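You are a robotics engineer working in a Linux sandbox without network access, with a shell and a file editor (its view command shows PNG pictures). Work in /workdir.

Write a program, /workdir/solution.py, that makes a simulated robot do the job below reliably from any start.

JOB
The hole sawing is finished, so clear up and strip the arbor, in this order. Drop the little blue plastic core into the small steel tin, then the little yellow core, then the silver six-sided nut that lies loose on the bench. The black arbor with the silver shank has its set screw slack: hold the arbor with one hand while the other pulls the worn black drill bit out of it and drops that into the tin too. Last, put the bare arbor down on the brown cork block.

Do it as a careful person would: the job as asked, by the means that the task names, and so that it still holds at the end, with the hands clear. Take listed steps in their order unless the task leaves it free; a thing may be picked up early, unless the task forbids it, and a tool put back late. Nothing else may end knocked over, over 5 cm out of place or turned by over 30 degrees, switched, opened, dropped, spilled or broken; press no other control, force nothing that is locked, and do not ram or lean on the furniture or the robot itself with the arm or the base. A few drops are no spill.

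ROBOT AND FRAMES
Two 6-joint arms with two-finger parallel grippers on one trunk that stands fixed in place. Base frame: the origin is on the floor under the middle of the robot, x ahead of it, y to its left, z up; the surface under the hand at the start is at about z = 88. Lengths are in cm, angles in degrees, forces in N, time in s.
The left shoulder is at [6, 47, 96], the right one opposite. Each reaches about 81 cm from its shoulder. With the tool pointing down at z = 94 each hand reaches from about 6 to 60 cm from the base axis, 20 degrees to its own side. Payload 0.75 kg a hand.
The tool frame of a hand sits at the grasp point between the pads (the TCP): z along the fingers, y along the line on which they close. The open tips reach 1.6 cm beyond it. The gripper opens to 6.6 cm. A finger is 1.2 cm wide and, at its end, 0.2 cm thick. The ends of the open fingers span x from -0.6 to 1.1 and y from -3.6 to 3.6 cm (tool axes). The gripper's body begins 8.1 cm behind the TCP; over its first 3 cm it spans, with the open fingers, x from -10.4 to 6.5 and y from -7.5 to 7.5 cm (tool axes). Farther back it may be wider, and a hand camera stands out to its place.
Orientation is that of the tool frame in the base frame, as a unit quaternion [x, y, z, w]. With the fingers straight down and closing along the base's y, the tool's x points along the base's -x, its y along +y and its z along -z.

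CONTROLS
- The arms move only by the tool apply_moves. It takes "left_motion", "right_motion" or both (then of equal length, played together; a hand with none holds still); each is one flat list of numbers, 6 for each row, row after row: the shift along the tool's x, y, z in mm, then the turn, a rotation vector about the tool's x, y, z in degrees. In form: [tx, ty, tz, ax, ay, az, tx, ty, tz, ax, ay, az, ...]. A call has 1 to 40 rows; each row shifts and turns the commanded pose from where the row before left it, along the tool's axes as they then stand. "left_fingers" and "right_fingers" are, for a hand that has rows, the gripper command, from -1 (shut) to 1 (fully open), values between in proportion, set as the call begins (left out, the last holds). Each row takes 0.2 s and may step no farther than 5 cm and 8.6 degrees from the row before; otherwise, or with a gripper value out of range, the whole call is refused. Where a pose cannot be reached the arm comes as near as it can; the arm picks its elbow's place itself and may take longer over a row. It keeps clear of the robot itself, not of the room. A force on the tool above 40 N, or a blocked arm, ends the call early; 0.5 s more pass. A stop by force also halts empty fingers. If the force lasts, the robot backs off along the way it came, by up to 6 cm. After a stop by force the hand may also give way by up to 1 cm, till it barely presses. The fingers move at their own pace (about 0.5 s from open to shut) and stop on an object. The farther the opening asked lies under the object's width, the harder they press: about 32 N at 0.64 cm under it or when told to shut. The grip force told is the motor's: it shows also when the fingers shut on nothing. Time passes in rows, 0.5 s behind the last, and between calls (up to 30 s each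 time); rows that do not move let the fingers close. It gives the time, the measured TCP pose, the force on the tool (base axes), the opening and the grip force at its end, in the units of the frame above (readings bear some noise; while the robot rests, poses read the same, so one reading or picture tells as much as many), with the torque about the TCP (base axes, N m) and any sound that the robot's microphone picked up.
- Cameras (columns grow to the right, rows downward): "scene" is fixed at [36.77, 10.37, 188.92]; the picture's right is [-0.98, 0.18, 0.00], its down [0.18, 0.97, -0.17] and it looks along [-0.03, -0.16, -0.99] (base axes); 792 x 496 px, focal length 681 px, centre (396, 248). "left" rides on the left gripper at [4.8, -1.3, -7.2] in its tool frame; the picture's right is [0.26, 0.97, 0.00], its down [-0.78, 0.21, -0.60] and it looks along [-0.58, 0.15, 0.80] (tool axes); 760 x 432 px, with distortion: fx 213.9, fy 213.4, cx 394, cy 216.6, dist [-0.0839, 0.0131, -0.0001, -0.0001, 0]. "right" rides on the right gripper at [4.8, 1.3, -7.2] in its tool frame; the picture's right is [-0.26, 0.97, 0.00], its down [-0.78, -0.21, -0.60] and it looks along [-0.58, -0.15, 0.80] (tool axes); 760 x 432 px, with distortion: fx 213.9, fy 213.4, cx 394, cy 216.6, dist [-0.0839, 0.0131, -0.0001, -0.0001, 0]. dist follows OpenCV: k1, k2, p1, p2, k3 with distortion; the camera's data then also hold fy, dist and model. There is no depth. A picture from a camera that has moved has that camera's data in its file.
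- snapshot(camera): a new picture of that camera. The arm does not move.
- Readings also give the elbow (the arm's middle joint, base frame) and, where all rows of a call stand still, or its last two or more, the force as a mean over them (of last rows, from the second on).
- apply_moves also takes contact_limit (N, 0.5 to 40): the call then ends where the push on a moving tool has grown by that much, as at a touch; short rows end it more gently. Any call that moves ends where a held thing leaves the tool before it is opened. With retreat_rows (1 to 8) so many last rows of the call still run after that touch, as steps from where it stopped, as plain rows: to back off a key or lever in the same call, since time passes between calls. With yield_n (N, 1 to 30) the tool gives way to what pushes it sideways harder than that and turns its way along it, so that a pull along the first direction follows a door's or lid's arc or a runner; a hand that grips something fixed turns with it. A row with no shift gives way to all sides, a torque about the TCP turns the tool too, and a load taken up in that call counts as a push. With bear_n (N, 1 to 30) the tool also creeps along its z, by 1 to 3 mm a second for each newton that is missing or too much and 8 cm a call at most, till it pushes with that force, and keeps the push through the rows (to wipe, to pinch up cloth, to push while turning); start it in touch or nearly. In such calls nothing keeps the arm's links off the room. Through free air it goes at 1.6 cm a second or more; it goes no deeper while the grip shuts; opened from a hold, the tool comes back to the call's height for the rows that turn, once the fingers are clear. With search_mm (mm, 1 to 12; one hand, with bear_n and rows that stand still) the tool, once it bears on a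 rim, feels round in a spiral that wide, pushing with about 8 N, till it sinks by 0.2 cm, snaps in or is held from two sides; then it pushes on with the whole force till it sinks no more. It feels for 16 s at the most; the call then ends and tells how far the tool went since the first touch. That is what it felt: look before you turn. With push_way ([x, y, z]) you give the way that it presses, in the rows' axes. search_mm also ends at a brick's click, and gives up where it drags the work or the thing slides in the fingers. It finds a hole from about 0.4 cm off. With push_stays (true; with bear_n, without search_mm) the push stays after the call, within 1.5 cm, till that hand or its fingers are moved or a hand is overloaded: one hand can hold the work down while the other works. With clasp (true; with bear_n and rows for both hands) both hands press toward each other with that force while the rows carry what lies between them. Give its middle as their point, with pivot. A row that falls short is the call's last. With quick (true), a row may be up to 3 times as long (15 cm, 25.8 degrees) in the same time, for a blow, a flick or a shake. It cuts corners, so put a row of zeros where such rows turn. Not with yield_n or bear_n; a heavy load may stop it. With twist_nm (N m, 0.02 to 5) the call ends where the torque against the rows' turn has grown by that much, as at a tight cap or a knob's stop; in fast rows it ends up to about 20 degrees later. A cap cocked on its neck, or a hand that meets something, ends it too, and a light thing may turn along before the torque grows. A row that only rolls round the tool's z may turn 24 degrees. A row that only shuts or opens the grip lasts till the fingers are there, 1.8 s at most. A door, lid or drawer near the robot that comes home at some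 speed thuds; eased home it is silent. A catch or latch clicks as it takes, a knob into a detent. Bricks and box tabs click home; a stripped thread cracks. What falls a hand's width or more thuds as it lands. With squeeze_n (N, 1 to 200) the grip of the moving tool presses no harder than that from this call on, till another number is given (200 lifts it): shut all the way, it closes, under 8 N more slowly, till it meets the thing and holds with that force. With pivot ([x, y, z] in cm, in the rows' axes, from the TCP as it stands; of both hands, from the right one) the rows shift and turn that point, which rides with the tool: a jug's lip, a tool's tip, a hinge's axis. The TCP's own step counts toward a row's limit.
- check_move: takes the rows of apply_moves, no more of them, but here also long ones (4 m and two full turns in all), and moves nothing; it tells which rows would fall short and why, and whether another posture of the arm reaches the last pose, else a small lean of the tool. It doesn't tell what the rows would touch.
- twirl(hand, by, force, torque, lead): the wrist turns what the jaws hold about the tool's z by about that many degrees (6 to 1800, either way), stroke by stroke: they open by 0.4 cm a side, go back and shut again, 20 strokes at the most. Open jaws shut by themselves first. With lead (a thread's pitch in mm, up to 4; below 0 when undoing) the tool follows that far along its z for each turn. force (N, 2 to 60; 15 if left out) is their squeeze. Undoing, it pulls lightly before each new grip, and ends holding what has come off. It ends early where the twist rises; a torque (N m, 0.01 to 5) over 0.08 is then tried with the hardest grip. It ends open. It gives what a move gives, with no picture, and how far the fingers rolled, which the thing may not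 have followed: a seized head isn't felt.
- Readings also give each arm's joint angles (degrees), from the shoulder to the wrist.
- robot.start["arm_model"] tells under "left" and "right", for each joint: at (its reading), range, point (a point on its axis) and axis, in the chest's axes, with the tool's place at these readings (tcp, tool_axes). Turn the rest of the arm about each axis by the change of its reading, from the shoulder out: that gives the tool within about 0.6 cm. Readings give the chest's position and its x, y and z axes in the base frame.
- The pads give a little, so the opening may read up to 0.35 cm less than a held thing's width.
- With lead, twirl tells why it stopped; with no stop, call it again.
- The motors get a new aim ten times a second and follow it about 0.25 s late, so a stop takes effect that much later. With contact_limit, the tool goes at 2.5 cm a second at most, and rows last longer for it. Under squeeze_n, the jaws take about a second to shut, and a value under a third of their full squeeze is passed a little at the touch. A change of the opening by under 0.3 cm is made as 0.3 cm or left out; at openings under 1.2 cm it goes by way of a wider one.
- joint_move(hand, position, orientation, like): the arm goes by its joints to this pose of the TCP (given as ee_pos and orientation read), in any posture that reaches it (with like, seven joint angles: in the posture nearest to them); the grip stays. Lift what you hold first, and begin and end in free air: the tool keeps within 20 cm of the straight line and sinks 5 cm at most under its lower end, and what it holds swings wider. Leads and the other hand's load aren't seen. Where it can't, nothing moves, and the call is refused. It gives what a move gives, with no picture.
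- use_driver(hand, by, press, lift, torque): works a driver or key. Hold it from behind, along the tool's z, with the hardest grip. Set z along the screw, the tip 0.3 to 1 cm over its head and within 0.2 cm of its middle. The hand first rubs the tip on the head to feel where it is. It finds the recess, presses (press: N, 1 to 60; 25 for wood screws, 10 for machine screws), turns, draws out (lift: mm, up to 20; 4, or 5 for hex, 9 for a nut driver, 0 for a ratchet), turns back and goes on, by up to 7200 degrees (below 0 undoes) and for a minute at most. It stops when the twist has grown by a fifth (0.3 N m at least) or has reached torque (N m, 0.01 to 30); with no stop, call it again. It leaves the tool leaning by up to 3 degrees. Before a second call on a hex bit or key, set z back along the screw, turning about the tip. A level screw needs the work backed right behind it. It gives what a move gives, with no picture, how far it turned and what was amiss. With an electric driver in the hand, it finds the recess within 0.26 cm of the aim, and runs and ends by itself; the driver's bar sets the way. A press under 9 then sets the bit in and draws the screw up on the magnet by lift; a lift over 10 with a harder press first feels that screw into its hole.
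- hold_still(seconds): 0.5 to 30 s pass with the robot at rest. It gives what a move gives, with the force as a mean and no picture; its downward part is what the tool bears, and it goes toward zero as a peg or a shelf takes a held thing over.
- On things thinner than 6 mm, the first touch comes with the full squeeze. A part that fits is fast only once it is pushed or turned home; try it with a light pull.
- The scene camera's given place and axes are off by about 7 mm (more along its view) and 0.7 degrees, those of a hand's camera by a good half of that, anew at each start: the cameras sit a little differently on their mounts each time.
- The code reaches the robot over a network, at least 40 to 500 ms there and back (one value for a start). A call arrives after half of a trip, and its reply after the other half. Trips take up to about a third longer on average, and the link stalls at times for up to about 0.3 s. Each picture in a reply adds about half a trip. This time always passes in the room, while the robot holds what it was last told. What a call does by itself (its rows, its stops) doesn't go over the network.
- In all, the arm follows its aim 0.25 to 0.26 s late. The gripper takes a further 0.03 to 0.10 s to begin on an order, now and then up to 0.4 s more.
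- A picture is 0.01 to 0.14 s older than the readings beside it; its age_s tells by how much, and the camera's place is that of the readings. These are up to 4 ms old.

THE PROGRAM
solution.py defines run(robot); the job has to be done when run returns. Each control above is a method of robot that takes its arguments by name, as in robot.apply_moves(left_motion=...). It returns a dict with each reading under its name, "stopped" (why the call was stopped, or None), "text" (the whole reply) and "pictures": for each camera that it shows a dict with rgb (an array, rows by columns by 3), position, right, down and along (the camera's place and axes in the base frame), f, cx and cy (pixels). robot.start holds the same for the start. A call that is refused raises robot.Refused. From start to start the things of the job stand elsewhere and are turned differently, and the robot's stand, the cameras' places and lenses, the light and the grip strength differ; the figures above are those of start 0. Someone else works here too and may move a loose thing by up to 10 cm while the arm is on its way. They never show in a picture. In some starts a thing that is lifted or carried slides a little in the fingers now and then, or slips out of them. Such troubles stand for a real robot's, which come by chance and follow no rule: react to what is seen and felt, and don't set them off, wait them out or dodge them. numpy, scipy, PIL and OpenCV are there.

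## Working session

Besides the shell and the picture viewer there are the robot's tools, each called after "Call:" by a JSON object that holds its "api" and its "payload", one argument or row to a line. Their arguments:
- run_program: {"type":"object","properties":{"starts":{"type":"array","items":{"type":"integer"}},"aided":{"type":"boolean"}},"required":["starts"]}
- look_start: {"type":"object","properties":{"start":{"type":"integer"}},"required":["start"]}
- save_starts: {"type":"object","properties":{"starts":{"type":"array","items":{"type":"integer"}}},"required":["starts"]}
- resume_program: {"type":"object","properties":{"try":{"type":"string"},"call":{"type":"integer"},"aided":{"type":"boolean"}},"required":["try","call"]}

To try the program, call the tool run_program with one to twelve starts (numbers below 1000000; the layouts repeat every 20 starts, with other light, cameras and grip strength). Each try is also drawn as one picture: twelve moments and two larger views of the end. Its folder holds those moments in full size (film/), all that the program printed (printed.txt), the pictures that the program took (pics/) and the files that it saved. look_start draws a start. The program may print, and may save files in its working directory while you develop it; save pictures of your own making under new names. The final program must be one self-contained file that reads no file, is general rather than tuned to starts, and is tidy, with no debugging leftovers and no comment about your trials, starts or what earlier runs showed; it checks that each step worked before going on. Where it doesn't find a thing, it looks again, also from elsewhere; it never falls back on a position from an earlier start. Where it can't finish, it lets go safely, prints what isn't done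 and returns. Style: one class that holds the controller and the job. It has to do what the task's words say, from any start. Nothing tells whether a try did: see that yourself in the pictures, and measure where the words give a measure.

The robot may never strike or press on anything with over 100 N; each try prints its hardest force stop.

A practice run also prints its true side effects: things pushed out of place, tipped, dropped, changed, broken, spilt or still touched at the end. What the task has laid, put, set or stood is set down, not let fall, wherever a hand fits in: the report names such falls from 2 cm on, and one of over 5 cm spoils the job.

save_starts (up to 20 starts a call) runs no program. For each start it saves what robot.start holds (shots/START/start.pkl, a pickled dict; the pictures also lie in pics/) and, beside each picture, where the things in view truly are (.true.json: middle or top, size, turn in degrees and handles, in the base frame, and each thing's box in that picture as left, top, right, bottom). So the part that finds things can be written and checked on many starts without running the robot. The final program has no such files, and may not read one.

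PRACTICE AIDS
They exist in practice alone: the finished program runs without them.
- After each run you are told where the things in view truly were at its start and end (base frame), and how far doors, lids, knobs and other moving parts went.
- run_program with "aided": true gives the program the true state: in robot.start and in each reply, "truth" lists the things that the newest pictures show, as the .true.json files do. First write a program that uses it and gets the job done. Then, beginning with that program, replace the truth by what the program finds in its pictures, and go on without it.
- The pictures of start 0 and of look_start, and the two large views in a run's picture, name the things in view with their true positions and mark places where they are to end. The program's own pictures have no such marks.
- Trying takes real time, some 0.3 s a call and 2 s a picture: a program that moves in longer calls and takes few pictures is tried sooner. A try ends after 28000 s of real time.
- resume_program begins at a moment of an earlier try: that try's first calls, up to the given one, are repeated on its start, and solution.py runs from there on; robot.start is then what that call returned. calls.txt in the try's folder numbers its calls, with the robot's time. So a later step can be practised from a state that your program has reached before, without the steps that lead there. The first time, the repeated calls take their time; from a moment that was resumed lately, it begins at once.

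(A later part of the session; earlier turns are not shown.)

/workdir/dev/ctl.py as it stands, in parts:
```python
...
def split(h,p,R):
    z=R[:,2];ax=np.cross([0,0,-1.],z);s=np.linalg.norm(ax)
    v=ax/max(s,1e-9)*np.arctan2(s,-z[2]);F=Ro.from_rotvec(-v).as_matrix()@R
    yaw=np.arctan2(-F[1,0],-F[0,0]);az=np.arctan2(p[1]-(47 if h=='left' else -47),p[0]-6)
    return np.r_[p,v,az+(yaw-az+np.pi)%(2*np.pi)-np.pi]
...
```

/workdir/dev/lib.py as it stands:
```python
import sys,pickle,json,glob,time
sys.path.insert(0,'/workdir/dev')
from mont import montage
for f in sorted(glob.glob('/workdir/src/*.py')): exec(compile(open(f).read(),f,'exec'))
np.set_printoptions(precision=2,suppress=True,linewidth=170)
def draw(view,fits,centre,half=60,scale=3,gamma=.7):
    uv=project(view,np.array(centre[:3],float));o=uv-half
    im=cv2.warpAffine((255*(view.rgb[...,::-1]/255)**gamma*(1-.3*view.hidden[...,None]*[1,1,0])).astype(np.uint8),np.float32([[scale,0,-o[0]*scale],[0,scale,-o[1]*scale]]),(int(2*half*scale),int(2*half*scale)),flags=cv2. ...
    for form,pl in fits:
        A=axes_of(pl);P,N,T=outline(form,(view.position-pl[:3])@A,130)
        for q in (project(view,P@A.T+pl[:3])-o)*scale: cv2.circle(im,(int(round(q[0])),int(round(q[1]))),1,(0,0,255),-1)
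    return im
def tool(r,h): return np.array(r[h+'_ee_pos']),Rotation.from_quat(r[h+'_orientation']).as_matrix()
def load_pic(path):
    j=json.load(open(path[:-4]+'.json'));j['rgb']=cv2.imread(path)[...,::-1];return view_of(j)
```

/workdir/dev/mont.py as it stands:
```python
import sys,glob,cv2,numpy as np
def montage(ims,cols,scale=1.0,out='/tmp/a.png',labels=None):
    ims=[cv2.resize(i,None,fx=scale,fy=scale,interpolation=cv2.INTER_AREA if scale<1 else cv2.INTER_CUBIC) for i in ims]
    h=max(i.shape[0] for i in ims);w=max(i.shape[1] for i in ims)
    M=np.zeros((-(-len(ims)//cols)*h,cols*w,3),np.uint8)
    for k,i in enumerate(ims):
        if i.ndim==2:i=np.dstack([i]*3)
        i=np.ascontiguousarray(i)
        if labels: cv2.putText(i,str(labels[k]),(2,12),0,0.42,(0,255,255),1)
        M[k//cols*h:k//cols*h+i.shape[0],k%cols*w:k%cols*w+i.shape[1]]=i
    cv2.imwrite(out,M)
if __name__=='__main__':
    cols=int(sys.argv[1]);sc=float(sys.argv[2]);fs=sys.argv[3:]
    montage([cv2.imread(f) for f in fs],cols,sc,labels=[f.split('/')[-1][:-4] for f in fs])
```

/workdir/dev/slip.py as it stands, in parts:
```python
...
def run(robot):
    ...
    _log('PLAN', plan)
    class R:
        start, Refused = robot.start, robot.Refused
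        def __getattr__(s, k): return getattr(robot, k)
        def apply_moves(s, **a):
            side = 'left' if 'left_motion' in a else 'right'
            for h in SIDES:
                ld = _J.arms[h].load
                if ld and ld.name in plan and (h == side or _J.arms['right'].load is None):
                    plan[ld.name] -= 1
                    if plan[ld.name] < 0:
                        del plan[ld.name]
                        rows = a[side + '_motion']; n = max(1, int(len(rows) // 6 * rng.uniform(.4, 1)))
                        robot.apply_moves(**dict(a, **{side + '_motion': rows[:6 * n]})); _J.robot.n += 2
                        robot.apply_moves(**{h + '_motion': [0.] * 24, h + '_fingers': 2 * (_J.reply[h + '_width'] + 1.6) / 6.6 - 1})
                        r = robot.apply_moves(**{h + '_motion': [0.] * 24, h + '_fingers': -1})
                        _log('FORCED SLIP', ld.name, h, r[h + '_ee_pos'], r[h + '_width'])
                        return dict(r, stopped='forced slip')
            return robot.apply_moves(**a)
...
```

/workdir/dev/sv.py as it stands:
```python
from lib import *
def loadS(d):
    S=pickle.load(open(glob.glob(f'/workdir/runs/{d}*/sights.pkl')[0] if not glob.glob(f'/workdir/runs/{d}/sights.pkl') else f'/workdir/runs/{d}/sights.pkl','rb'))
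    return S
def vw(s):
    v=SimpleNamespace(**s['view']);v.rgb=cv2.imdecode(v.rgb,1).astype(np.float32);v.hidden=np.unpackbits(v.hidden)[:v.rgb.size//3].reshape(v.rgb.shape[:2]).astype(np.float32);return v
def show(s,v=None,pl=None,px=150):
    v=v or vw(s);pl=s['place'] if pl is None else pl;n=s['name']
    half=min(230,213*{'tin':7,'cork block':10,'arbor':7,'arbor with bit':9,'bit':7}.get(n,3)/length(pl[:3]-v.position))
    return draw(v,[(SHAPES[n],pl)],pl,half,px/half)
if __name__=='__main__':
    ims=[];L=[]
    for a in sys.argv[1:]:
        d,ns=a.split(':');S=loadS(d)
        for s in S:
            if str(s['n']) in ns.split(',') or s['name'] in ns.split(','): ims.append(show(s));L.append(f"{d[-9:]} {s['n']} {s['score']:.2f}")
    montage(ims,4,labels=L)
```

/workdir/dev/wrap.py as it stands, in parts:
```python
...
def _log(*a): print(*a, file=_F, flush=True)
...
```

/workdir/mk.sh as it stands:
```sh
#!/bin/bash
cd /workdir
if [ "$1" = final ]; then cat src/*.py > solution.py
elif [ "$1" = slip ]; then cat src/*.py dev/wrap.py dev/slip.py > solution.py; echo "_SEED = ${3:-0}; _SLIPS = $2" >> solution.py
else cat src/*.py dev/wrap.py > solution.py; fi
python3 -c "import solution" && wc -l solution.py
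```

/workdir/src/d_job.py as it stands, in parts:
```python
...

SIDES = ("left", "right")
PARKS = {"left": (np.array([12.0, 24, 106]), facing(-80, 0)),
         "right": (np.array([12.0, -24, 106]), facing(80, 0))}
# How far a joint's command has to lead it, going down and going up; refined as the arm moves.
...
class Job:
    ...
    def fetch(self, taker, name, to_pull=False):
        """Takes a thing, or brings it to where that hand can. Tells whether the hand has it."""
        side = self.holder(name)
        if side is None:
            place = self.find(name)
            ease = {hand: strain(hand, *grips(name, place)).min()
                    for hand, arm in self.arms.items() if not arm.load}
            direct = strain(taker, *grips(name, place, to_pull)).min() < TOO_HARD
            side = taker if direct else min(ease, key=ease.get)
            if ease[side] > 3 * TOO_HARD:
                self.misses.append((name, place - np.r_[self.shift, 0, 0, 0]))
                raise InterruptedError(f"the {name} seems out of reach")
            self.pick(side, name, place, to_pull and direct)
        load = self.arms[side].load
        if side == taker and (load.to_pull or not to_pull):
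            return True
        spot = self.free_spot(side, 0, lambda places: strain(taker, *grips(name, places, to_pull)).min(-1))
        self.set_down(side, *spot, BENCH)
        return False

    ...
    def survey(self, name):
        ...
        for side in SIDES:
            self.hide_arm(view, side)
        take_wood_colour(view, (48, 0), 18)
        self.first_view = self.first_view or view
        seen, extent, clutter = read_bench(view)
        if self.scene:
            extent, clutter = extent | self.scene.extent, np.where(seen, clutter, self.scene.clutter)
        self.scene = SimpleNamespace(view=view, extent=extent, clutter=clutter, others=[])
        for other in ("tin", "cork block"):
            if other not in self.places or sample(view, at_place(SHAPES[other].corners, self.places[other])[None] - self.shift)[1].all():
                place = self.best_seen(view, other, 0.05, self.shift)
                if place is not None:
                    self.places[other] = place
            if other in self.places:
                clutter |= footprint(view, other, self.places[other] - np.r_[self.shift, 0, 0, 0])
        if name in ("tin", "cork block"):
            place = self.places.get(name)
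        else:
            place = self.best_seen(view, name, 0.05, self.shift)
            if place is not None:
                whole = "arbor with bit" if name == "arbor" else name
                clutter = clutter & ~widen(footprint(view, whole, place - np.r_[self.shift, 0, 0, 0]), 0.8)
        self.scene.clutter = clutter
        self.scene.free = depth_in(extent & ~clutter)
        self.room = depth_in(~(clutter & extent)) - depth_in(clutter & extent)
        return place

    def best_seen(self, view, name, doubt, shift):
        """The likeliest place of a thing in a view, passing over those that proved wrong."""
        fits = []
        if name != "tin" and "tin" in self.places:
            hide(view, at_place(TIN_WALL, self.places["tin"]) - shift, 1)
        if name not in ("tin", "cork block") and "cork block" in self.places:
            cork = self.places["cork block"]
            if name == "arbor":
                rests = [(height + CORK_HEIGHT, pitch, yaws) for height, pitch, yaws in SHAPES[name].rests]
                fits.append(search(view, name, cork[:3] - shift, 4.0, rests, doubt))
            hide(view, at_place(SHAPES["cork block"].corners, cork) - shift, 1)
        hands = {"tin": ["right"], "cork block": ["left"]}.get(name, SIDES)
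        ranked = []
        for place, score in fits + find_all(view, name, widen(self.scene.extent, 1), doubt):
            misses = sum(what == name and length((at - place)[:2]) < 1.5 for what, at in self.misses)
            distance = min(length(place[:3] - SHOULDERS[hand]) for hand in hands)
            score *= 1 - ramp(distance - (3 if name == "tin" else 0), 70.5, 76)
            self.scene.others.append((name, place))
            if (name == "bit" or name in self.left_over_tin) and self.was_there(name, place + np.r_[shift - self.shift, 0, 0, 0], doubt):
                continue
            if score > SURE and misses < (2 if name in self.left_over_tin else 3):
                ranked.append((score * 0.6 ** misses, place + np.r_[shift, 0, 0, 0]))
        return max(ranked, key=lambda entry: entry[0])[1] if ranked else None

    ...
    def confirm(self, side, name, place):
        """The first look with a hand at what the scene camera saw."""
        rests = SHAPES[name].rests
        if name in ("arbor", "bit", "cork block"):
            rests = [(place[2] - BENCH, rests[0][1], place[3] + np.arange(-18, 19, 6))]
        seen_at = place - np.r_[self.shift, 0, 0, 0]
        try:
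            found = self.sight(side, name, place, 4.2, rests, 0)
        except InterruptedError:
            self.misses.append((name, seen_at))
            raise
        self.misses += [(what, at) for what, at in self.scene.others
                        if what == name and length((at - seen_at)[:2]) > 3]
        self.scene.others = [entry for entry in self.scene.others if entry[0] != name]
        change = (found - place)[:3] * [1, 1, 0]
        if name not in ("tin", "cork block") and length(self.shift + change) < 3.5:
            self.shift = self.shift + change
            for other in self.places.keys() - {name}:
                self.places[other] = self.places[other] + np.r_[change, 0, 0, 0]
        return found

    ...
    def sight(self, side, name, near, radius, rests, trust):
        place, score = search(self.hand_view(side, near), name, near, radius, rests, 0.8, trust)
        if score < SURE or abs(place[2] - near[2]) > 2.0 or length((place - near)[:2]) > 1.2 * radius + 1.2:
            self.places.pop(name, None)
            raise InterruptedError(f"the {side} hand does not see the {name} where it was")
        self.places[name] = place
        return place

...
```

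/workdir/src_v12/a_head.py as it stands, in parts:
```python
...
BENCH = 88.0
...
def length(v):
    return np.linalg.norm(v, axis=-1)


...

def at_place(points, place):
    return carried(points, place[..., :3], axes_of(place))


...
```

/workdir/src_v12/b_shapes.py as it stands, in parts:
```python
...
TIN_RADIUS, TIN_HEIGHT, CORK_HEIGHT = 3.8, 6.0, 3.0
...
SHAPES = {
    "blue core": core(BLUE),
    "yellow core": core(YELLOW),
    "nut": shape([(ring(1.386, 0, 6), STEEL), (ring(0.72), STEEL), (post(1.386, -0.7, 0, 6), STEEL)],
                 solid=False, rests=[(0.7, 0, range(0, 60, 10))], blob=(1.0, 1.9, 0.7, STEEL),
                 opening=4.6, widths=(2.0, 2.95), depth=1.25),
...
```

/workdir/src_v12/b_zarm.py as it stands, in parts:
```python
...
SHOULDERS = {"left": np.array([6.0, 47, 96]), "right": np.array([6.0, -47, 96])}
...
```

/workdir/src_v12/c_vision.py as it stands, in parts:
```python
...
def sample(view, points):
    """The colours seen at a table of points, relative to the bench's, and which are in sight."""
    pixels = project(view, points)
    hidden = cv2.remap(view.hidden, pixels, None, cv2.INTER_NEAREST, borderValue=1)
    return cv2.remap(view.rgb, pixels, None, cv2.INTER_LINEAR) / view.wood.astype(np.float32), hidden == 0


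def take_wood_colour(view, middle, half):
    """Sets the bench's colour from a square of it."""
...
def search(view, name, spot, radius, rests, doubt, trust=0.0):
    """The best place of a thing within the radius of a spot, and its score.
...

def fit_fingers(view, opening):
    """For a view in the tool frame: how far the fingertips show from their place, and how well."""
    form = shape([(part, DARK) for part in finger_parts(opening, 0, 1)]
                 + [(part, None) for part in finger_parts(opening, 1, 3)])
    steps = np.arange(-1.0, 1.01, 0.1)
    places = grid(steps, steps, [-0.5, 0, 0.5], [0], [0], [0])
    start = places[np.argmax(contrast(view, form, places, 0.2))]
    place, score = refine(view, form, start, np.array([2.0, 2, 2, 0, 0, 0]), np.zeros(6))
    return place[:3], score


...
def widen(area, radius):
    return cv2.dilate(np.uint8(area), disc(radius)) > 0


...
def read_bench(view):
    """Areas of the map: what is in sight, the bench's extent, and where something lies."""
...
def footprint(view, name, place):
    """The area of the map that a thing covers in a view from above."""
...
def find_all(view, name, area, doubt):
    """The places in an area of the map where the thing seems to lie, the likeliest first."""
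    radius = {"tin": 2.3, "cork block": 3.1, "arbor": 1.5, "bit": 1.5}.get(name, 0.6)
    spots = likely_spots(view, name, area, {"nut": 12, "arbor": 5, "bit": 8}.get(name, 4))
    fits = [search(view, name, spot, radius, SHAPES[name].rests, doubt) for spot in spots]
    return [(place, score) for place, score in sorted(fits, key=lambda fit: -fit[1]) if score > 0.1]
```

View /tmp/a.png

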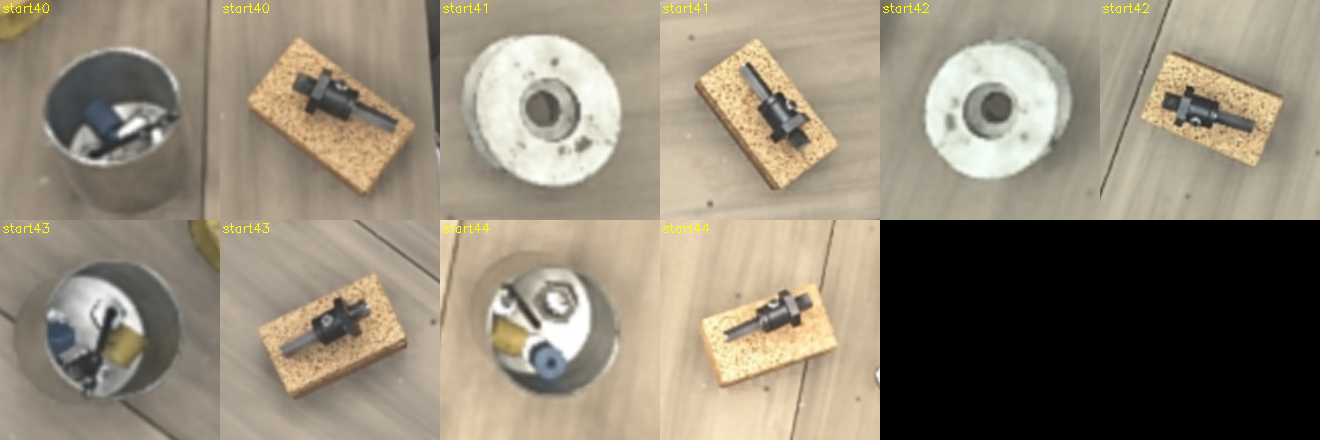

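```bash
cd /workdir && grep -h "all tin" runs/01[0-3]*/dev.txt | cut -c1-150 | awk '{$1="";print}' | head -70; python3 dev/sv.py 013_start40:tin
```

```text
 all tin [('0.98', [56, 43]), ('0.83', [50, -12]), ('0.55', [68, 42]), ('0.22', [57, -39])] err [ 5.9 54.9 0. ]
 all tin [('0.83', [50, -12]), ('0.58', [68, 42]), ('0.21', [57, -39])] err [ 0.1 -0.4 -0. ]
 all tin [('0.98', [56, 43]), ('0.58', [68, 42]), ('0.23', [56, -40])] err [ 6. 55. 0.]
 all tin [('0.75', [50, -13]), ('0.69', [55, 43]), ('0.57', [68, 42])] err [ 0.1 -0.5 -0. ]
 all tin [('0.69', [55, 43]), ('0.58', [68, 42]), ('0.25', [53, -39])] err [ 5. 55.2 0. ]
 all tin [('0.53', [68, 42]), ('0.48', [55, 41]), ('0.21', [57, -39])] err [18.3 54.6 0. ]
 all tin [('0.78', [52, -20]), ('0.38', [54, -33])] err [-1.7 -0.2 0. ]
 all tin [('0.73', [52, -21]), ('0.21', [58, -52])] err [-0.9 2.1 0. ]
 all tin [('0.81', [50, -19]), ('0.18', [56, -45]), ('0.17', [51, -35])] err [ 0.1 1.9 -0. ]
 all tin [('0.75', [49, -23]), ('0.26', [54, -50])] err [ 0.6 -0.8 0. ]
 all tin [('0.91', [60, 39]), ('0.75', [56, -11]), ('0.52', [54, -32])] err [ 2.7 50.8 -0. ]
 all tin [('0.79', [52, -20]), ('0.37', [54, -33]), ('0.23', [59, -44])] err [-1.8 0.1 -0. ]
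 all tin [('0.95', [58, 32]), ('0.72', [51, -27]), ('0.35', [56, -46]), ('0.18', [60, -37])] err [ 7.8 57.7 0. ]
 all tin [('0.90', [54, -35]), ('0.41', [57, 15])] err [-0.4 -2.5 -0. ]
 all tin [('0.42', [57, 15]), ('0.36', [55, -37])] err [ 3.1 47.6 0. ]
 all tin [('0.42', [55, -37]), ('0.40', [58, 15])] err [ 0.9 -4.9 -0. ]
 all tin [('0.80', [52, -25]), ('0.15', [59, -51])] err [ 2. -1. 0.]
 all tin [('0.65', [61, -18]), ('0.43', [78, 30]), ('0.42', [53, 2])] err [-0.7 -1.5 0. ]
 all tin [('0.83', [51, -26])] err [ 1.5 0.2 -0. ]
 all tin [('0.95', [56, 23]), ('0.69', [51, -26]), ('0.50', [51, -48])] err [ 4.6 49. -0. ]
 all tin [('0.76', [54, -13]), ('0.23', [63, -25]), ('0.17', [55, -28])] err [-0.9 0.1 0. ]
 all tin [('0.80', [52, -25]), ('0.15', [59, -51])] err [ 2. -1. 0.]
 all tin [('0.15', [59, -51])] err [ 8.7 -26.5 0. ]
 all tin [('0.21', [56, -51]), ('0.13', [54, -28])] err [ 6.4 -26.1 0. ]
 all tin [('0.81', [50, -12]), ('0.25', [55, -40]), ('0.21', [51, -28])] err [-0.2 -0.5 0. ]
 all tin [('0.24', [55, -40]), ('0.23', [51, -28]), ('0.10', [50, -12])] err [ 5. -27.8 -0. ]
 all tin [('0.27', [51, -28]), ('0.24', [55, -40]), ('0.10', [50, -12])] err [ 0.7 -16.3 -0. ]
 all tin [('0.75', [56, -24]), ('0.49', [55, -43]), ('0.45', [73, 26])] err [-0.7 -0.3 -0. ]
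 all tin [('0.84', [54, -30]), ('0.84', [62, 29])] err [ 1. -0.1 -0. ]
 all tin [('0.84', [62, 29]), ('0.29', [55, -24])] err [ 8.8 59. -0. ]
 all tin [('0.83', [69, 42]), ('0.72', [62, -7]), ('0.16', [55, 35])] err [ 7.4 49.7 -0. ]
 all tin [('0.70', [78, 31]), ('0.70', [61, -16]), ('0.42', [53, 3])] err [16.9 46.8 -0. ]
 all tin [('0.70', [61, -16]), ('0.69', [78, 31]), ('0.42', [53, 3])] err [-0.7 -0.1 0. ]
 all tin [('0.70', [78, 31]), ('0.68', [61, -16]), ('0.42', [53, 2])] err [16.9 46.8 -0. ]
 all tin [('0.73', [61, -16]), ('0.70', [78, 31])] err [-0.7 -0.1 0. ]
 all tin [('0.86', [56, -21]), ('0.16', [60, -51])] err [-0.4 0.5 0. ]
 all tin [('0.92', [57, 41]), ('0.81', [50, -13]), ('0.36', [53, -29])] err [ 7.5 52.9 -0. ]
 all tin [('0.98', [61, 29]), ('0.77', [57, -23])] err [ 4.8 52.2 0. ]
 all tin [('0.67', [55, -30])] err [1.3 0.5 0. ]
 all tin [('0.71', [52, -16]), ('0.52', [57, -34]), ('0.25', [69, 33])] err [-0.6 1.7 -0. ]
```

View /tmp/a.png

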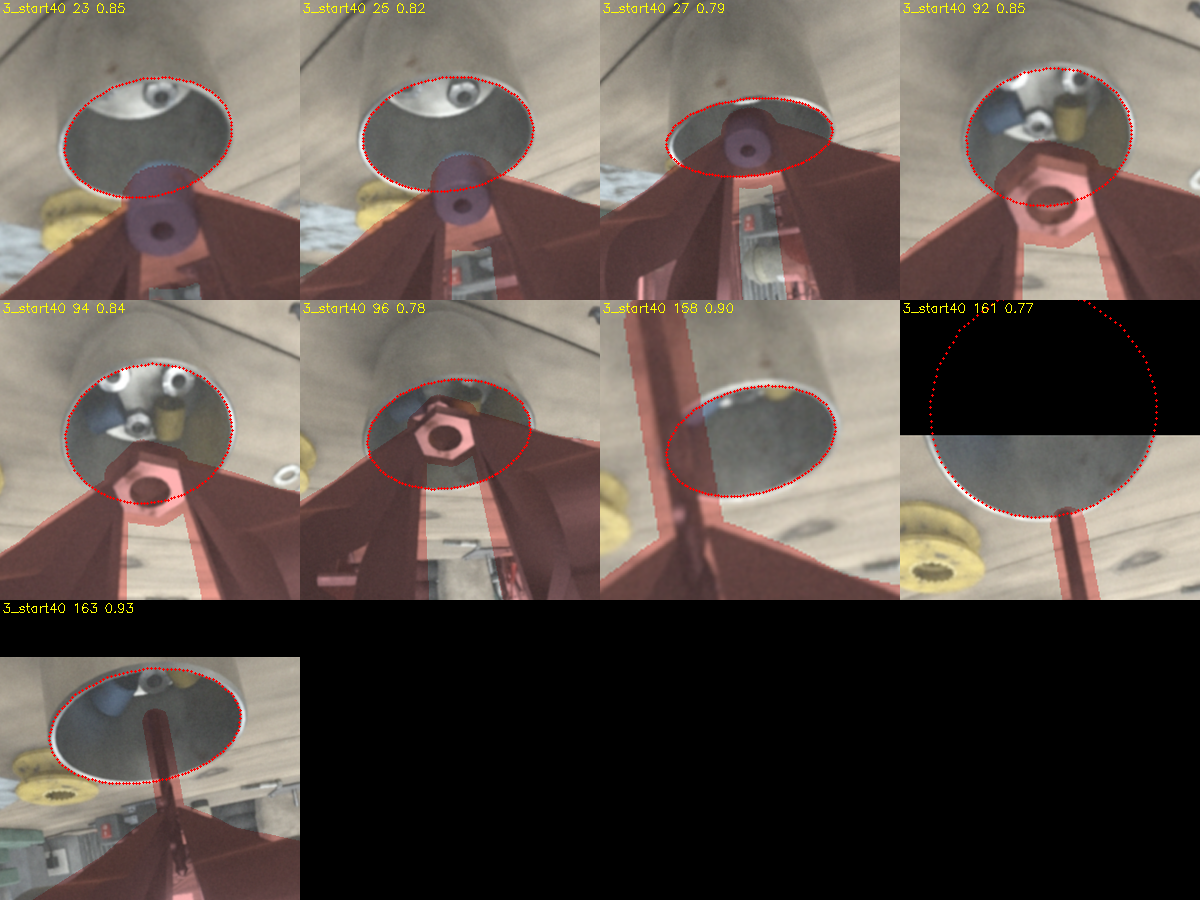

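```bash
cd /workdir && ls runs/013_start40/pics | head -8; cat > dev/t_trk.py <<'E'
from lib import *
rng=np.random.default_rng(0)
out={}
for d in sorted(glob.glob('/workdir/runs/01[0-3]*')):
    fs=sorted(glob.glob(d+'/pics/*scene.png'),key=lambda x:int(x.split('/')[-1].split('_')[0]))
    v=load_pic(fs[1]);take_wood_colour(v,(48,0),18);seen,ext,cl=read_bench(v)
    for n,h in (('tin','right'),('cork block','left')):
        r=[p for p,s in find_all(v,n,ext,0.05) if length(p[:3]-SHOULDERS[h])<76]
        if not r: continue
        good=[];bad=[]
        for f in fs[2::3]+fs[-1:]:
            w=load_pic(f);take_wood_colour(w,(48,0),18)
            rests=SHAPES[n].rests if n=='tin' else [(3.0,0,r[0][3]+np.arange(-12,13,6))]
            good.append(search(w,n,r[0][:3]+np.r_[rng.uniform(-1,1,2),0],2.3,rests,0.05,0.75)[1])
            a=rng.uniform(0,7);k=rng.uniform(5,10)
            bad.append(search(w,n,r[0][:3]+k*np.r_[np.cos(a),np.sin(a),0],2.3,rests,0.05,0.75)[1])
        out.setdefault(n,[]).append((min(good),max(bad)))
for n in out: print(n,'\n good',np.sort(np.array(out[n])[:,0]),'\n bad',np.sort(np.array(out[n])[:,1]))
E
export OMP_NUM_THREADS=1; time python3 dev/t_trk.py
```

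```text
000_left.json
000_left.png
000_right.json
000_right.png
000_scene.json
000_scene.png
007_scene.json
007_scene.png
tin 
 good [0.6  0.6  0.63 0.64 0.65 0.66 0.67 0.67 0.68 0.7  0.71 0.71 0.71 0.72 0.72 0.72 0.72 0.74 0.75 0.78 0.8  0.81 0.82 0.83 0.86] 
 bad [0.33 0.34 0.35 0.36 0.36 0.37 0.38 0.38 0.39 0.41 0.41 0.42 0.42 0.44 0.44 0.55 0.66 0.66 0.68 0.72 0.74 0.74 0.75 0.86 0.9 ]
cork block 
 good [0.4  0.59 0.64 0.64 0.65 0.66 0.72 0.74 0.75 0.78 0.8  0.84 0.85 0.85 0.88 0.91 0.91 0.92 0.92 0.92 0.95 0.95 0.96 0.97 0.97] 
 bad [0.14 0.21 0.21 0.22 0.23 0.24 0.26 0.3  0.3  0.31 0.31 0.32 0.34 0.34 0.34 0.34 0.34 0.35 0.36 0.42 0.43 0.44 0.51 0.53 0.97]
real	1m55.584s
user	1m55.038s
sys	0m0.769s
```

```bash
cd /workdir && python3 - <<'E'
p='src/a_head.py';s=open(p).read()
s=s.replace('''def at_place(points, place):''','''def shifted(place, shift):
    return place + np.r_[shift, 0, 0, 0]


def at_place(points, place):''')
open(p,'w').write(s)
p='src/d_job.py';s=open(p).read()
old=s[s.index('        for other in ("tin", "cork block"):\n            if other not in self.places or'):s.index('        self.scene.clutter = clutter\n')]
new='''        for other in HOLDERS:
            place = self.track(view, other)
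            if place is not None:
                self.places[other] = place
                clutter |= footprint(view, other, shifted(place, -self.shift))
        if name in HOLDERS:
            place = self.places.get(name)
        else:
            place = self.best_seen(view, name, 0.05, self.shift)
            if place is not None:
                whole = "arbor with bit" if name == "arbor" else name
                clutter = clutter & ~widen(footprint(view, whole, shifted(place, -self.shift)), 0.8)
'''
s=s.replace(old,new)
s=s.replace('''    def best_seen(self, view, name, doubt, shift):''','''    def track(self, view, name):
        """The place of the tin or the cork, looked for first where it stood."""
        if name in self.places:
            form, last = SHAPES[name], shifted(self.places[name], -self.shift)
            if not sample(view, at_place(form.corners, last)[None])[1].all():
                return self.places[name]
            place, score = search(view, name, last, 2.3, rests_near(name, last), 0.05, 0.75)
            if score > 0.55:
                return shifted(place, self.shift)
        place = self.best_seen(view, name, 0.05, self.shift)
        return self.places.get(name) if place is None else place

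    def best_seen(self, view, name, doubt, shift):''')
s=s.replace('''        rests = SHAPES[name].rests
        if name in ("arbor", "bit", "cork block"):
            rests = [(place[2] - BENCH, rests[0][1], place[3] + np.arange(-18, 19, 6))]
        seen_at = place - np.r_[self.shift, 0, 0, 0]
        try:
            found = self.sight(side, name, place, 4.2, rests, 0)
''','''        seen_at = shifted(place, -self.shift)
        try:
            found = self.sight(side, name, place, 4.2, rests_near(name, place), 0)
''')
s=s.replace('place - np.r_[self.shift, 0, 0, 0]','shifted(place, -self.shift)')
s=s.replace('place + np.r_[shift - self.shift, 0, 0, 0]','shifted(place, shift - self.shift)')
s=s.replace('place + np.r_[shift, 0, 0, 0]','shifted(place, shift)')
s=s.replace('self.places[other] + np.r_[change, 0, 0, 0]','shifted(self.places[other], change)')
s=s.replace('not in ("tin", "cork block")','not in HOLDERS')
s=s.replace('SIDES = ("left", "right")\n','SIDES = ("left", "right")\nHOLDERS = ("tin", "cork block")\n')
s=s.replace('HOLDERS','TARGETS')
open(p,'w').write(s)
p='src/c_vision.py';s=open(p).read()
s=s.replace('''def fit_fingers(view, opening):''','''def rests_near(name, place):
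    """The ways a thing can lie, kept to about this one if it is a long thing."""
    rests = SHAPES[name].rests
    if name not in ("arbor", "bit", "cork block"):
        return rests
    height = rests[0][0] + (CORK_HEIGHT if name == "arbor" and place[2] > BENCH + CORK_HEIGHT else 0)
    return [(height, rests[0][1], place[3] + np.arange(-18, 19, 6))]


def fit_fingers(view, opening):''')
open(p,'w').write(s)
E
grep -n "np.r_\[.*shift" src/d_job.py
python3 - <<'E'
p='/workdir/dev/slip.py';s=open(p).read()
s=s.replace("    class R:",'''    def fake(k, name):
        f = getattr(Job, k)
        def g(s, *a):
            if name in plan:
                plan[name] -= 1
                if plan[name] < 0:
                    del plan[name]; t = rng.uniform(0, 7); d = rng.uniform(4, 10) * np.r_[np.cos(t), np.sin(t), 0]
                    s.places[name] = shifted(s.places[name], d); _log('FORCED MOVE', name, d)
            return f(s, *a)
        setattr(Job, k, g)
    fake('drop_in_tin', 'tin'); fake('lay_on_cork', 'cork block')
    class R:''')
open(p,'w').write(s)
E
./mk.sh slip "{'arbor':(9,.8),'bit':(4,.7),'tin':(4,.6),'cork block':(1,.5)}"
```

```text
310:        free = map_value(self.scene.free, choices - np.r_[self.shift, 0])
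457:        hide(view, np.r_[carried(hand[::2], position, axes), link + wrist] - self.shift, 14)
458:        hide(view, np.r_[link + wrist, link + elbow] - self.shift, 14)
1315 solution.py
```

Call:
{"api": "run_program", "payload": {
  "starts": [45,46,47,48,49,50],
  "aided": true
}}

```text
start 45: the program ran to its end; ended at 304 s after 183 calls; force stops 0; side effects: none; picture: runs/014_start45/film.png
truly, at the start (base frame, cm): plastic core offcut middle [29.2, -21.6, 89.0], turned 64.0 degrees; small tin middle [53.2, -23.5, 91.0], turned 13.0 degrees; plastic core offcut middle [34.9, -5.2, 89.0], turned 172.0 degrees; arbor nut middle [32.4, -13.3, 88.3], turned -115.0 degrees; drill arbor middle [50.0, -9.0, 89.4], turned 0.0 degrees; worn pilot drill bit middle [50.0, -13.3, 90.2], turned 0.0 degrees; sanding block middle [48.5, 2.0, 89.5], turned 8.0 degrees; press ram middle [65.0, 55.0, 109.9], slid to -0.0 (shut 0.0, open 6.0); press lever middle [72.6, 49.7, 119.3], turned to -0.0 degrees (shut 0.0, open 125.0); nut middle [52.6, -25.3, 88.8], turned 53.0 degrees; nut middle [55.1, -23.1, 88.8], turned 13.0 degrees; white carriage wheel middle [62.0, 29.0, 89.5], turned -90.0 degrees; steel washer middle [60.0, -7.4, 88.1], turned -90.0 degrees; ball bearing middle [60.0, 19.0, 88.5], turned -90.0 degrees; loose bearing's inner race middle [60.0, 19.0, 88.5], turned to -0.0 degrees (shut 0.0, open 360.0); steel washer middle [61.2, -3.7, 88.1], turned -90.0 degrees
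truly, at the end (base frame, cm): small tin middle [53.2, -23.5, 91.0], turned 13.0 degrees; plastic core offcut middle [53.3, -23.7, 89.3], turned 162.0 degrees; arbor nut middle [54.7, -25.0, 89.6], turned 69.0 degrees; drill arbor middle [48.6, 1.6, 92.3], turned 66.0 degrees; worn pilot drill bit middle [53.0, -23.5, 91.5], turned -178.0 degrees; sanding block middle [48.1, 1.7, 89.5], turned 8.0 degrees; nut middle [52.6, -25.4, 88.8], turned 51.0 degrees
truly, parts that move: press ram slides from 0 (shut) to 60 (open) mm: -0 at the start, -0 to -0 on the way, -0 at the end; press lever turns from 0 (shut) to 125 (open) degrees: -0 at the start, -0 to -0 on the way, -0 at the end; loose bearing's inner race turns from 0 (shut) to 360 (open) degrees: -0 at the start, -0 to -0 on the way, -0 at the end; fixings drawer slides from 0 (shut) to 340 (open) mm: 0 at the start, 0 to 0 on the way, 0 at the end; drill vice handle turns from 0 (shut) to 1800 (open) degrees: 0 at the start, 0 to 0 on the way, 0 at the end; bit drawer slides from 0 (shut) to 340 (open) mm: 0 at the start, 0 to 0 on the way, 0 at the end; arbor set screw turns from 0 (shut) to 540 (open) degrees: 540 at the start, 538.8 to 540 on the way, 538.8 at the end; fitted bearing's inner race turns from 0 (shut) to 360 (open) degrees: -0 at the start, -0 to -0 on the way, -0 at the end
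Trying again: the left hand does not see the nut where it was
Trying again: forced slip

start 46: the program ran to its end; ended at 307 s after 182 calls; force stops 0; side effects: none; picture: runs/014_start46/film.png
truly, at the start (base frame, cm): plastic core offcut middle [30.7, -13.2, 89.0], turned -97.0 degrees; small tin middle [50.0, -21.1, 91.0], turned 19.0 degrees; plastic core offcut middle [44.6, 3.8, 89.0], turned 161.0 degrees; arbor nut middle [39.0, -4.8, 88.3], turned 169.0 degrees; drill arbor middle [45.0, -4.0, 89.4], turned 0.0 degrees; worn pilot drill bit middle [45.0, -8.3, 90.2], turned 0.0 degrees; sanding block middle [39.2, 18.3, 89.5], turned 168.0 degrees; arbor set screw middle [45.0, -4.5, 90.9], turned to 540.0 degrees (shut 0.0, open 540.0); nut middle [48.6, -19.9, 88.8], turned 39.0 degrees; nut middle [49.6, -23.0, 88.8], turned 59.0 degrees; nut middle [51.8, -20.5, 88.8], turned 19.0 degrees; steel washer middle [55.0, 5.0, 88.1], turned -90.0 degrees; steel washer middle [56.2, 1.3, 88.1], turned -90.0 degrees; steel washer middle [55.0, -2.4, 88.1], turned -90.0 degrees; loose bearing's inner race middle [55.0, 24.0, 88.5], turned to -0.0 degrees (shut 0.0, open 360.0); ball bearing middle [55.0, 24.0, 88.5], turned -90.0 degrees
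truly, at the end (base frame, cm): plastic core offcut middle [51.0, -21.7, 89.3], turned 51.0 degrees; small tin middle [50.0, -21.1, 91.0], turned 19.0 degrees; plastic core offcut middle [48.0, -21.8, 89.3], turned -133.0 degrees; arbor nut middle [50.4, -22.8, 90.1], turned 161.0 degrees; drill arbor middle [39.0, 18.9, 92.3], turned 74.0 degrees; worn pilot drill bit middle [49.9, -21.4, 92.0], turned 105.0 degrees; sanding block middle [39.3, 18.3, 89.5], turned 168.0 degrees; arbor set screw middle [39.8, 19.4, 93.6], turned to 540.0 degrees (shut 0.0, open 540.0); nut middle [48.6, -19.8, 88.8], turned 39.0 degrees; nut middle [49.6, -23.1, 88.8], turned 59.0 degrees; nut middle [52.0, -20.3, 88.8], turned 18.0 degrees; bit drawer middle [43.8, 26.0, 74.9], slid to 0.0 (shut 0.0, open 34.0); fixings drawer middle [43.8, -26.0, 74.9], slid to 0.0 (shut 0.0, open 34.0)
truly, parts that move: arbor set screw turns from 0 (shut) to 540 (open) degrees: 540 at the start, 540 to 540 on the way, 540 at the end; loose bearing's inner race turns from 0 (shut) to 360 (open) degrees: -0 at the start, -0 to -0 on the way, -0 at the end; fixings drawer slides from 0 (shut) to 340 (open) mm: 0 at the start, 0 to 0 on the way, 0 at the end; bit drawer slides from 0 (shut) to 340 (open) mm: 0 at the start, 0 to 0 on the way, 0 at the end
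The arbor slipped out of the left hand.
Trying again: forced slip

start 47: the program ran to its end; ended at 301 s after 174 calls; force stops 0; side effects: none; picture: runs/014_start47/film.png
truly, at the start (base frame, cm): plastic core offcut middle [37.6, -1.3, 89.0], turned -128.0 degrees; small tin middle [47.9, -22.4, 91.0], turned 115.0 degrees; plastic core offcut middle [38.6, -6.0, 89.0], turned 110.0 degrees; arbor nut middle [26.2, 2.4, 88.3], turned 4.0 degrees; drill arbor middle [45.0, -4.0, 89.4], turned 0.0 degrees; worn pilot drill bit middle [45.0, -8.3, 90.2], turned 0.0 degrees; sanding block middle [48.8, 14.4, 89.5], turned -35.0 degrees; nut middle [47.1, -20.7, 88.8], turned 115.0 degrees; nut middle [46.8, -24.0, 88.8], turned 135.0 degrees; nut middle [49.8, -22.6, 88.8], turned 155.0 degrees; steel washer middle [55.0, 5.0, 88.1], turned -90.0 degrees; loose bearing's inner race middle [55.0, 24.0, 88.5], turned to -0.0 degrees (shut 0.0, open 360.0); ball bearing middle [55.0, 24.0, 88.5], turned -90.0 degrees; steel washer middle [56.2, 1.3, 88.1], turned -90.0 degrees; steel washer middle [55.0, -2.4, 88.1], turned -90.0 degrees; bit drawer middle [43.8, 26.0, 74.9], slid to 0.0 (shut 0.0, open 34.0)
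truly, at the end (base frame, cm): plastic core offcut middle [48.9, -23.8, 89.3], turned -143.0 degrees; small tin middle [47.9, -22.4, 91.0], turned 115.0 degrees; plastic core offcut middle [45.8, -22.1, 89.3], turned -52.0 degrees; arbor nut middle [48.0, -23.6, 90.2], turned 7.0 degrees; drill arbor middle [49.0, 14.5, 92.3], turned 61.0 degrees; worn pilot drill bit middle [47.7, -22.0, 91.5], turned -103.0 degrees; sanding block middle [48.8, 14.4, 89.5], turned -35.0 degrees; nut middle [46.9, -24.2, 88.8], turned 133.0 degrees; nut middle [47.1, -20.7, 88.8], turned 116.0 degrees; arbor set screw middle [49.3, 13.5, 93.6], turned to 539.9 degrees (shut 0.0, open 540.0); nut middle [50.2, -22.4, 88.8], turned 160.0 degrees; fixings drawer middle [43.8, -26.0, 74.9], slid to 0.0 (shut 0.0, open 34.0)
truly, parts that move: loose bearing's inner race turns from 0 (shut) to 360 (open) degrees: -0 at the start, -0 to -0 on the way, -0 at the end; bit drawer slides from 0 (shut) to 340 (open) mm: 0 at the start, 0 to 0 on the way, 0 at the end; fixings drawer slides from 0 (shut) to 340 (open) mm: 0 at the start, 0 to 0 on the way, 0 at the end; arbor set screw turns from 0 (shut) to 540 (open) degrees: 540 at the start, 539.9 to 540 on the way, 539.9 at the end; drill vice handle turns from 0 (shut) to 1800 (open) degrees: 0 at the start, 0 to 0 on the way, 0 at the end
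The arbor slipped out of the left hand.
Trying again: forced slip
The bit slipped out of the right hand.
Trying again: the right hand is empty

start 48: the program ran to its end; ended at 807 s after 528 calls; force stops 2, the hardest at 54 N; side effects: none; picture: runs/014_start48/film.png
truly, at the start (base frame, cm): plastic core offcut middle [30.9, -7.5, 89.0], turned 83.0 degrees; small tin middle [57.1, -12.0, 91.0], turned -121.0 degrees; plastic core offcut middle [40.5, 7.5, 89.0], turned 107.0 degrees; arbor nut middle [36.0, -3.3, 88.3], turned -22.0 degrees; drill arbor middle [50.0, 1.0, 89.4], turned 0.0 degrees; worn pilot drill bit middle [50.0, -3.3, 90.2], turned 0.0 degrees; sanding block middle [33.4, 25.1, 89.5], turned 79.0 degrees; nut middle [56.1, -13.6, 88.8], turned -121.0 degrees; nut middle [56.2, -10.3, 88.8], turned -81.0 degrees; steel washer middle [60.0, 10.0, 88.1], turned -90.0 degrees; ball bearing middle [60.0, 29.0, 88.5], turned -90.0 degrees; loose bearing's inner race middle [60.0, 29.0, 88.5], turned to -0.0 degrees (shut 0.0, open 360.0); nut middle [59.0, -12.0, 88.8], turned -101.0 degrees; steel washer middle [61.2, 6.3, 88.1], turned -90.0 degrees; steel washer middle [60.0, 2.6, 88.1], turned -90.0 degrees; bit drawer middle [48.8, 31.0, 74.9], slid to 0.0 (shut 0.0, open 34.0)
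truly, at the end (base frame, cm): plastic core offcut middle [58.3, -13.8, 89.7], turned -21.0 degrees; small tin middle [57.1, -12.0, 91.0], turned -121.0 degrees; plastic core offcut middle [56.6, -13.0, 90.2], turned 151.0 degrees; arbor nut middle [56.7, -11.2, 89.3], turned 52.0 degrees; drill arbor middle [42.3, 9.3, 89.3], turned 80.0 degrees; worn pilot drill bit middle [34.1, -15.2, 88.3], turned -168.0 degrees; sanding block middle [33.4, 25.1, 89.5], turned 79.0 degrees; arbor set screw middle [42.8, 8.5, 90.6], turned to 534.5 degrees (shut 0.0, open 540.0)
truly, parts that move: loose bearing's inner race turns from 0 (shut) to 360 (open) degrees: -0 at the start, -0 to -0 on the way, -0 at the end; bit drawer slides from 0 (shut) to 340 (open) mm: 0 at the start, 0 to 0 on the way, 0 at the end; fixings drawer slides from 0 (shut) to 340 (open) mm: 0 at the start, 0 to 0 on the way, 0 at the end; arbor set screw turns from 0 (shut) to 540 (open) degrees: 540 at the start, 534.5 to 540 on the way, 534.5 at the end; drill vice handle turns from 0 (shut) to 1800 (open) degrees: 0 at the start, 0 to 0 on the way, 0 at the end; sanding disc turns from 0 (shut) to 360 (open) degrees: 0 at the start, 0 to 0 on the way, 0 at the end; drill vice jaw slides from 0 (shut) to 20 (open) mm: 0 at the start, 0 to 0 on the way, 0 at the end
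Trying again: forced slip
The bit slipped out of the right hand.
Trying again: the right hand is empty
Trying again: the right hand does not see the tin where it was
Trying again: an arm may have hidden the tin
Trying again: stopped in row 3 (right hand): the force on the tool passed its limit at 54 N (the readings are from after the stop); the commanded pose is now the measured one
Trying again: an arm may have hidden the tin
Trying again: an arm may have hidden the tin
Trying again: the fingers did not close on the bit
Trying again: stopped in row 4 (right hand): the force on the tool passed its limit at 40 N (the readings are from after the stop); the commanded pose is now the measured one
Trying again: an arm may have hidden the tin
Trying again: an arm may have hidden the tin
Trying again: an arm may have hidden the tin
Trying again: an arm may have hidden the tin
Trying again: an arm may have hidden the tin
Trying again: an arm may have hidden the tin
Giving up: too many tries. Not done: the bit is not in the tin; the arbor is not on the cork block.

start 49: the program ran to its end; ended at 303 s after 183 calls; force stops 0; side effects: none; picture: runs/014_start49/film.png
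truly, at the start (base frame, cm): plastic core offcut middle [29.5, -11.1, 89.0], turned 68.0 degrees; small tin middle [53.7, -20.3, 91.0], turned -168.0 degrees; plastic core offcut middle [45.6, -0.1, 89.0], turned 78.0 degrees; arbor nut middle [37.9, 10.4, 88.3], turned -77.0 degrees; drill arbor middle [50.0, 1.0, 89.4], turned 0.0 degrees; worn pilot drill bit middle [50.0, -3.3, 90.2], turned 0.0 degrees; sanding block middle [37.6, 21.4, 89.5], turned -123.0 degrees; nut middle [51.8, -20.7, 88.8], turned -168.0 degrees; nut middle [54.3, -18.5, 88.8], turned -128.0 degrees; nut middle [55.0, -21.7, 88.8], turned -148.0 degrees; steel washer middle [60.0, 10.0, 88.1], turned -90.0 degrees; steel washer middle [60.0, 2.6, 88.1], turned -90.0 degrees; steel washer middle [61.2, 6.3, 88.1], turned -90.0 degrees; loose bearing's inner race middle [60.0, 29.0, 88.5], turned to -0.0 degrees (shut 0.0, open 360.0); ball bearing middle [60.0, 29.0, 88.5], turned -90.0 degrees
truly, at the end (base frame, cm): plastic core offcut middle [55.7, -20.0, 89.3], turned 168.0 degrees; small tin middle [53.7, -20.3, 91.0], turned -168.0 degrees; plastic core offcut middle [53.0, -22.3, 89.3], turned 31.0 degrees; arbor nut middle [54.2, -20.2, 89.6], turned -56.0 degrees; drill arbor middle [37.4, 21.3, 92.3], turned 148.0 degrees; worn pilot drill bit middle [53.3, -20.5, 92.4], turned 88.0 degrees; sanding block middle [37.7, 21.3, 89.5], turned -123.0 degrees; arbor set screw middle [37.2, 22.2, 93.6], turned to 540.0 degrees (shut 0.0, open 540.0); nut middle [51.8, -20.7, 88.8], turned -168.0 degrees
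truly, parts that move: loose bearing's inner race turns from 0 (shut) to 360 (open) degrees: -0 at the start, -0 to -0 on the way, -0 at the end; fixings drawer slides from 0 (shut) to 340 (open) mm: 0 at the start, 0 to 0 on the way, 0 at the end; drill vice handle turns from 0 (shut) to 1800 (open) degrees: 0 at the start, 0 to 0 on the way, 0 at the end; arbor set screw turns from 0 (shut) to 540 (open) degrees: 540 at the start, 540 to 540 on the way, 540 at the end; sander switch turns from -13 (shut) to 13 (open) degrees: -13 at the start, -13 to -13 on the way, -13 at the end; bit drawer slides from 0 (shut) to 340 (open) mm: 0 at the start, 0 to 0 on the way, 0 at the end
Trying again: the right hand does not see the blue core where it was
Trying again: the right hand does not see the tin where it was
The arbor slipped out of the left hand.
Trying again: forced slip
The bit slipped out of the right hand.
Trying again: the right hand is empty

start 50: the program ran to its end; ended at 227 s after 147 calls; force stops 0; side effects: none; picture: runs/014_start50/film.png
truly, at the start (base frame, cm): plastic core offcut middle [42.2, -15.6, 89.0], turned 134.0 degrees; small tin middle [53.9, -20.2, 91.0], turned 129.0 degrees; plastic core offcut middle [35.2, -11.4, 89.0], turned -109.0 degrees; arbor nut middle [30.4, 4.6, 88.3], turned 56.0 degrees; drill arbor middle [50.0, 1.0, 89.4], turned 0.0 degrees; worn pilot drill bit middle [50.0, -3.3, 90.2], turned 0.0 degrees; sanding block middle [36.6, 24.0, 89.5], turned -135.0 degrees; arbor set screw middle [50.0, 0.5, 90.9], turned to 540.0 degrees (shut 0.0, open 540.0); nut middle [52.7, -18.7, 88.8], turned 129.0 degrees; nut middle [53.2, -22.0, 88.8], turned 149.0 degrees; nut middle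 [55.8, -19.9, 88.8], turned 169.0 degrees; steel washer middle [60.0, 10.0, 88.1], turned -90.0 degrees; steel washer middle [60.0, 2.6, 88.1], turned -90.0 degrees; steel washer middle [61.2, 6.3, 88.1], turned -90.0 degrees; yellow carriage wheel middle [65.0, -24.0, 89.5], turned 0.0 degrees; fixings drawer middle [48.8, -21.0, 74.9], slid to 0.0 (shut 0.0, open 34.0)
truly, at the end (base frame, cm): plastic core offcut middle [51.9, -20.8, 89.3], turned 144.0 degrees; small tin middle [53.9, -20.2, 91.0], turned 129.0 degrees; plastic core offcut middle [55.2, -22.3, 89.4], turned 129.0 degrees; arbor nut middle [53.9, -19.3, 89.3], turned -27.0 degrees; drill arbor middle [37.5, 23.4, 92.3], turned 140.0 degrees; worn pilot drill bit middle [53.8, -20.2, 91.5], turned 68.0 degrees; sanding block middle [36.7, 24.0, 89.5], turned -135.0 degrees; arbor set screw middle [38.4, 23.4, 93.6], turned to 540.0 degrees (shut 0.0, open 540.0); nut middle [52.7, -18.6, 88.8], turned 129.0 degrees; nut middle [53.3, -22.1, 88.8], turned 148.0 degrees
truly, parts that move: arbor set screw turns from 0 (shut) to 540 (open) degrees: 540 at the start, 540 to 540 on the way, 540 at the end; fixings drawer slides from 0 (shut) to 340 (open) mm: 0 at the start, 0 to 0 on the way, 0 at the end; drill vice handle turns from 0 (shut) to 1800 (open) degrees: 0 at the start, 0 to 0 on the way, 0 at the end; bit drawer slides from 0 (shut) to 340 (open) mm: 0 at the start, 0 to 0 on the way, 0 at the end; loose bearing's inner race turns from 0 (shut) to 360 (open) degrees: -0 at the start, -0 to -0 on the way, -0 at the end
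The bit slipped out of the right hand.
Trying again: the right hand is empty
```

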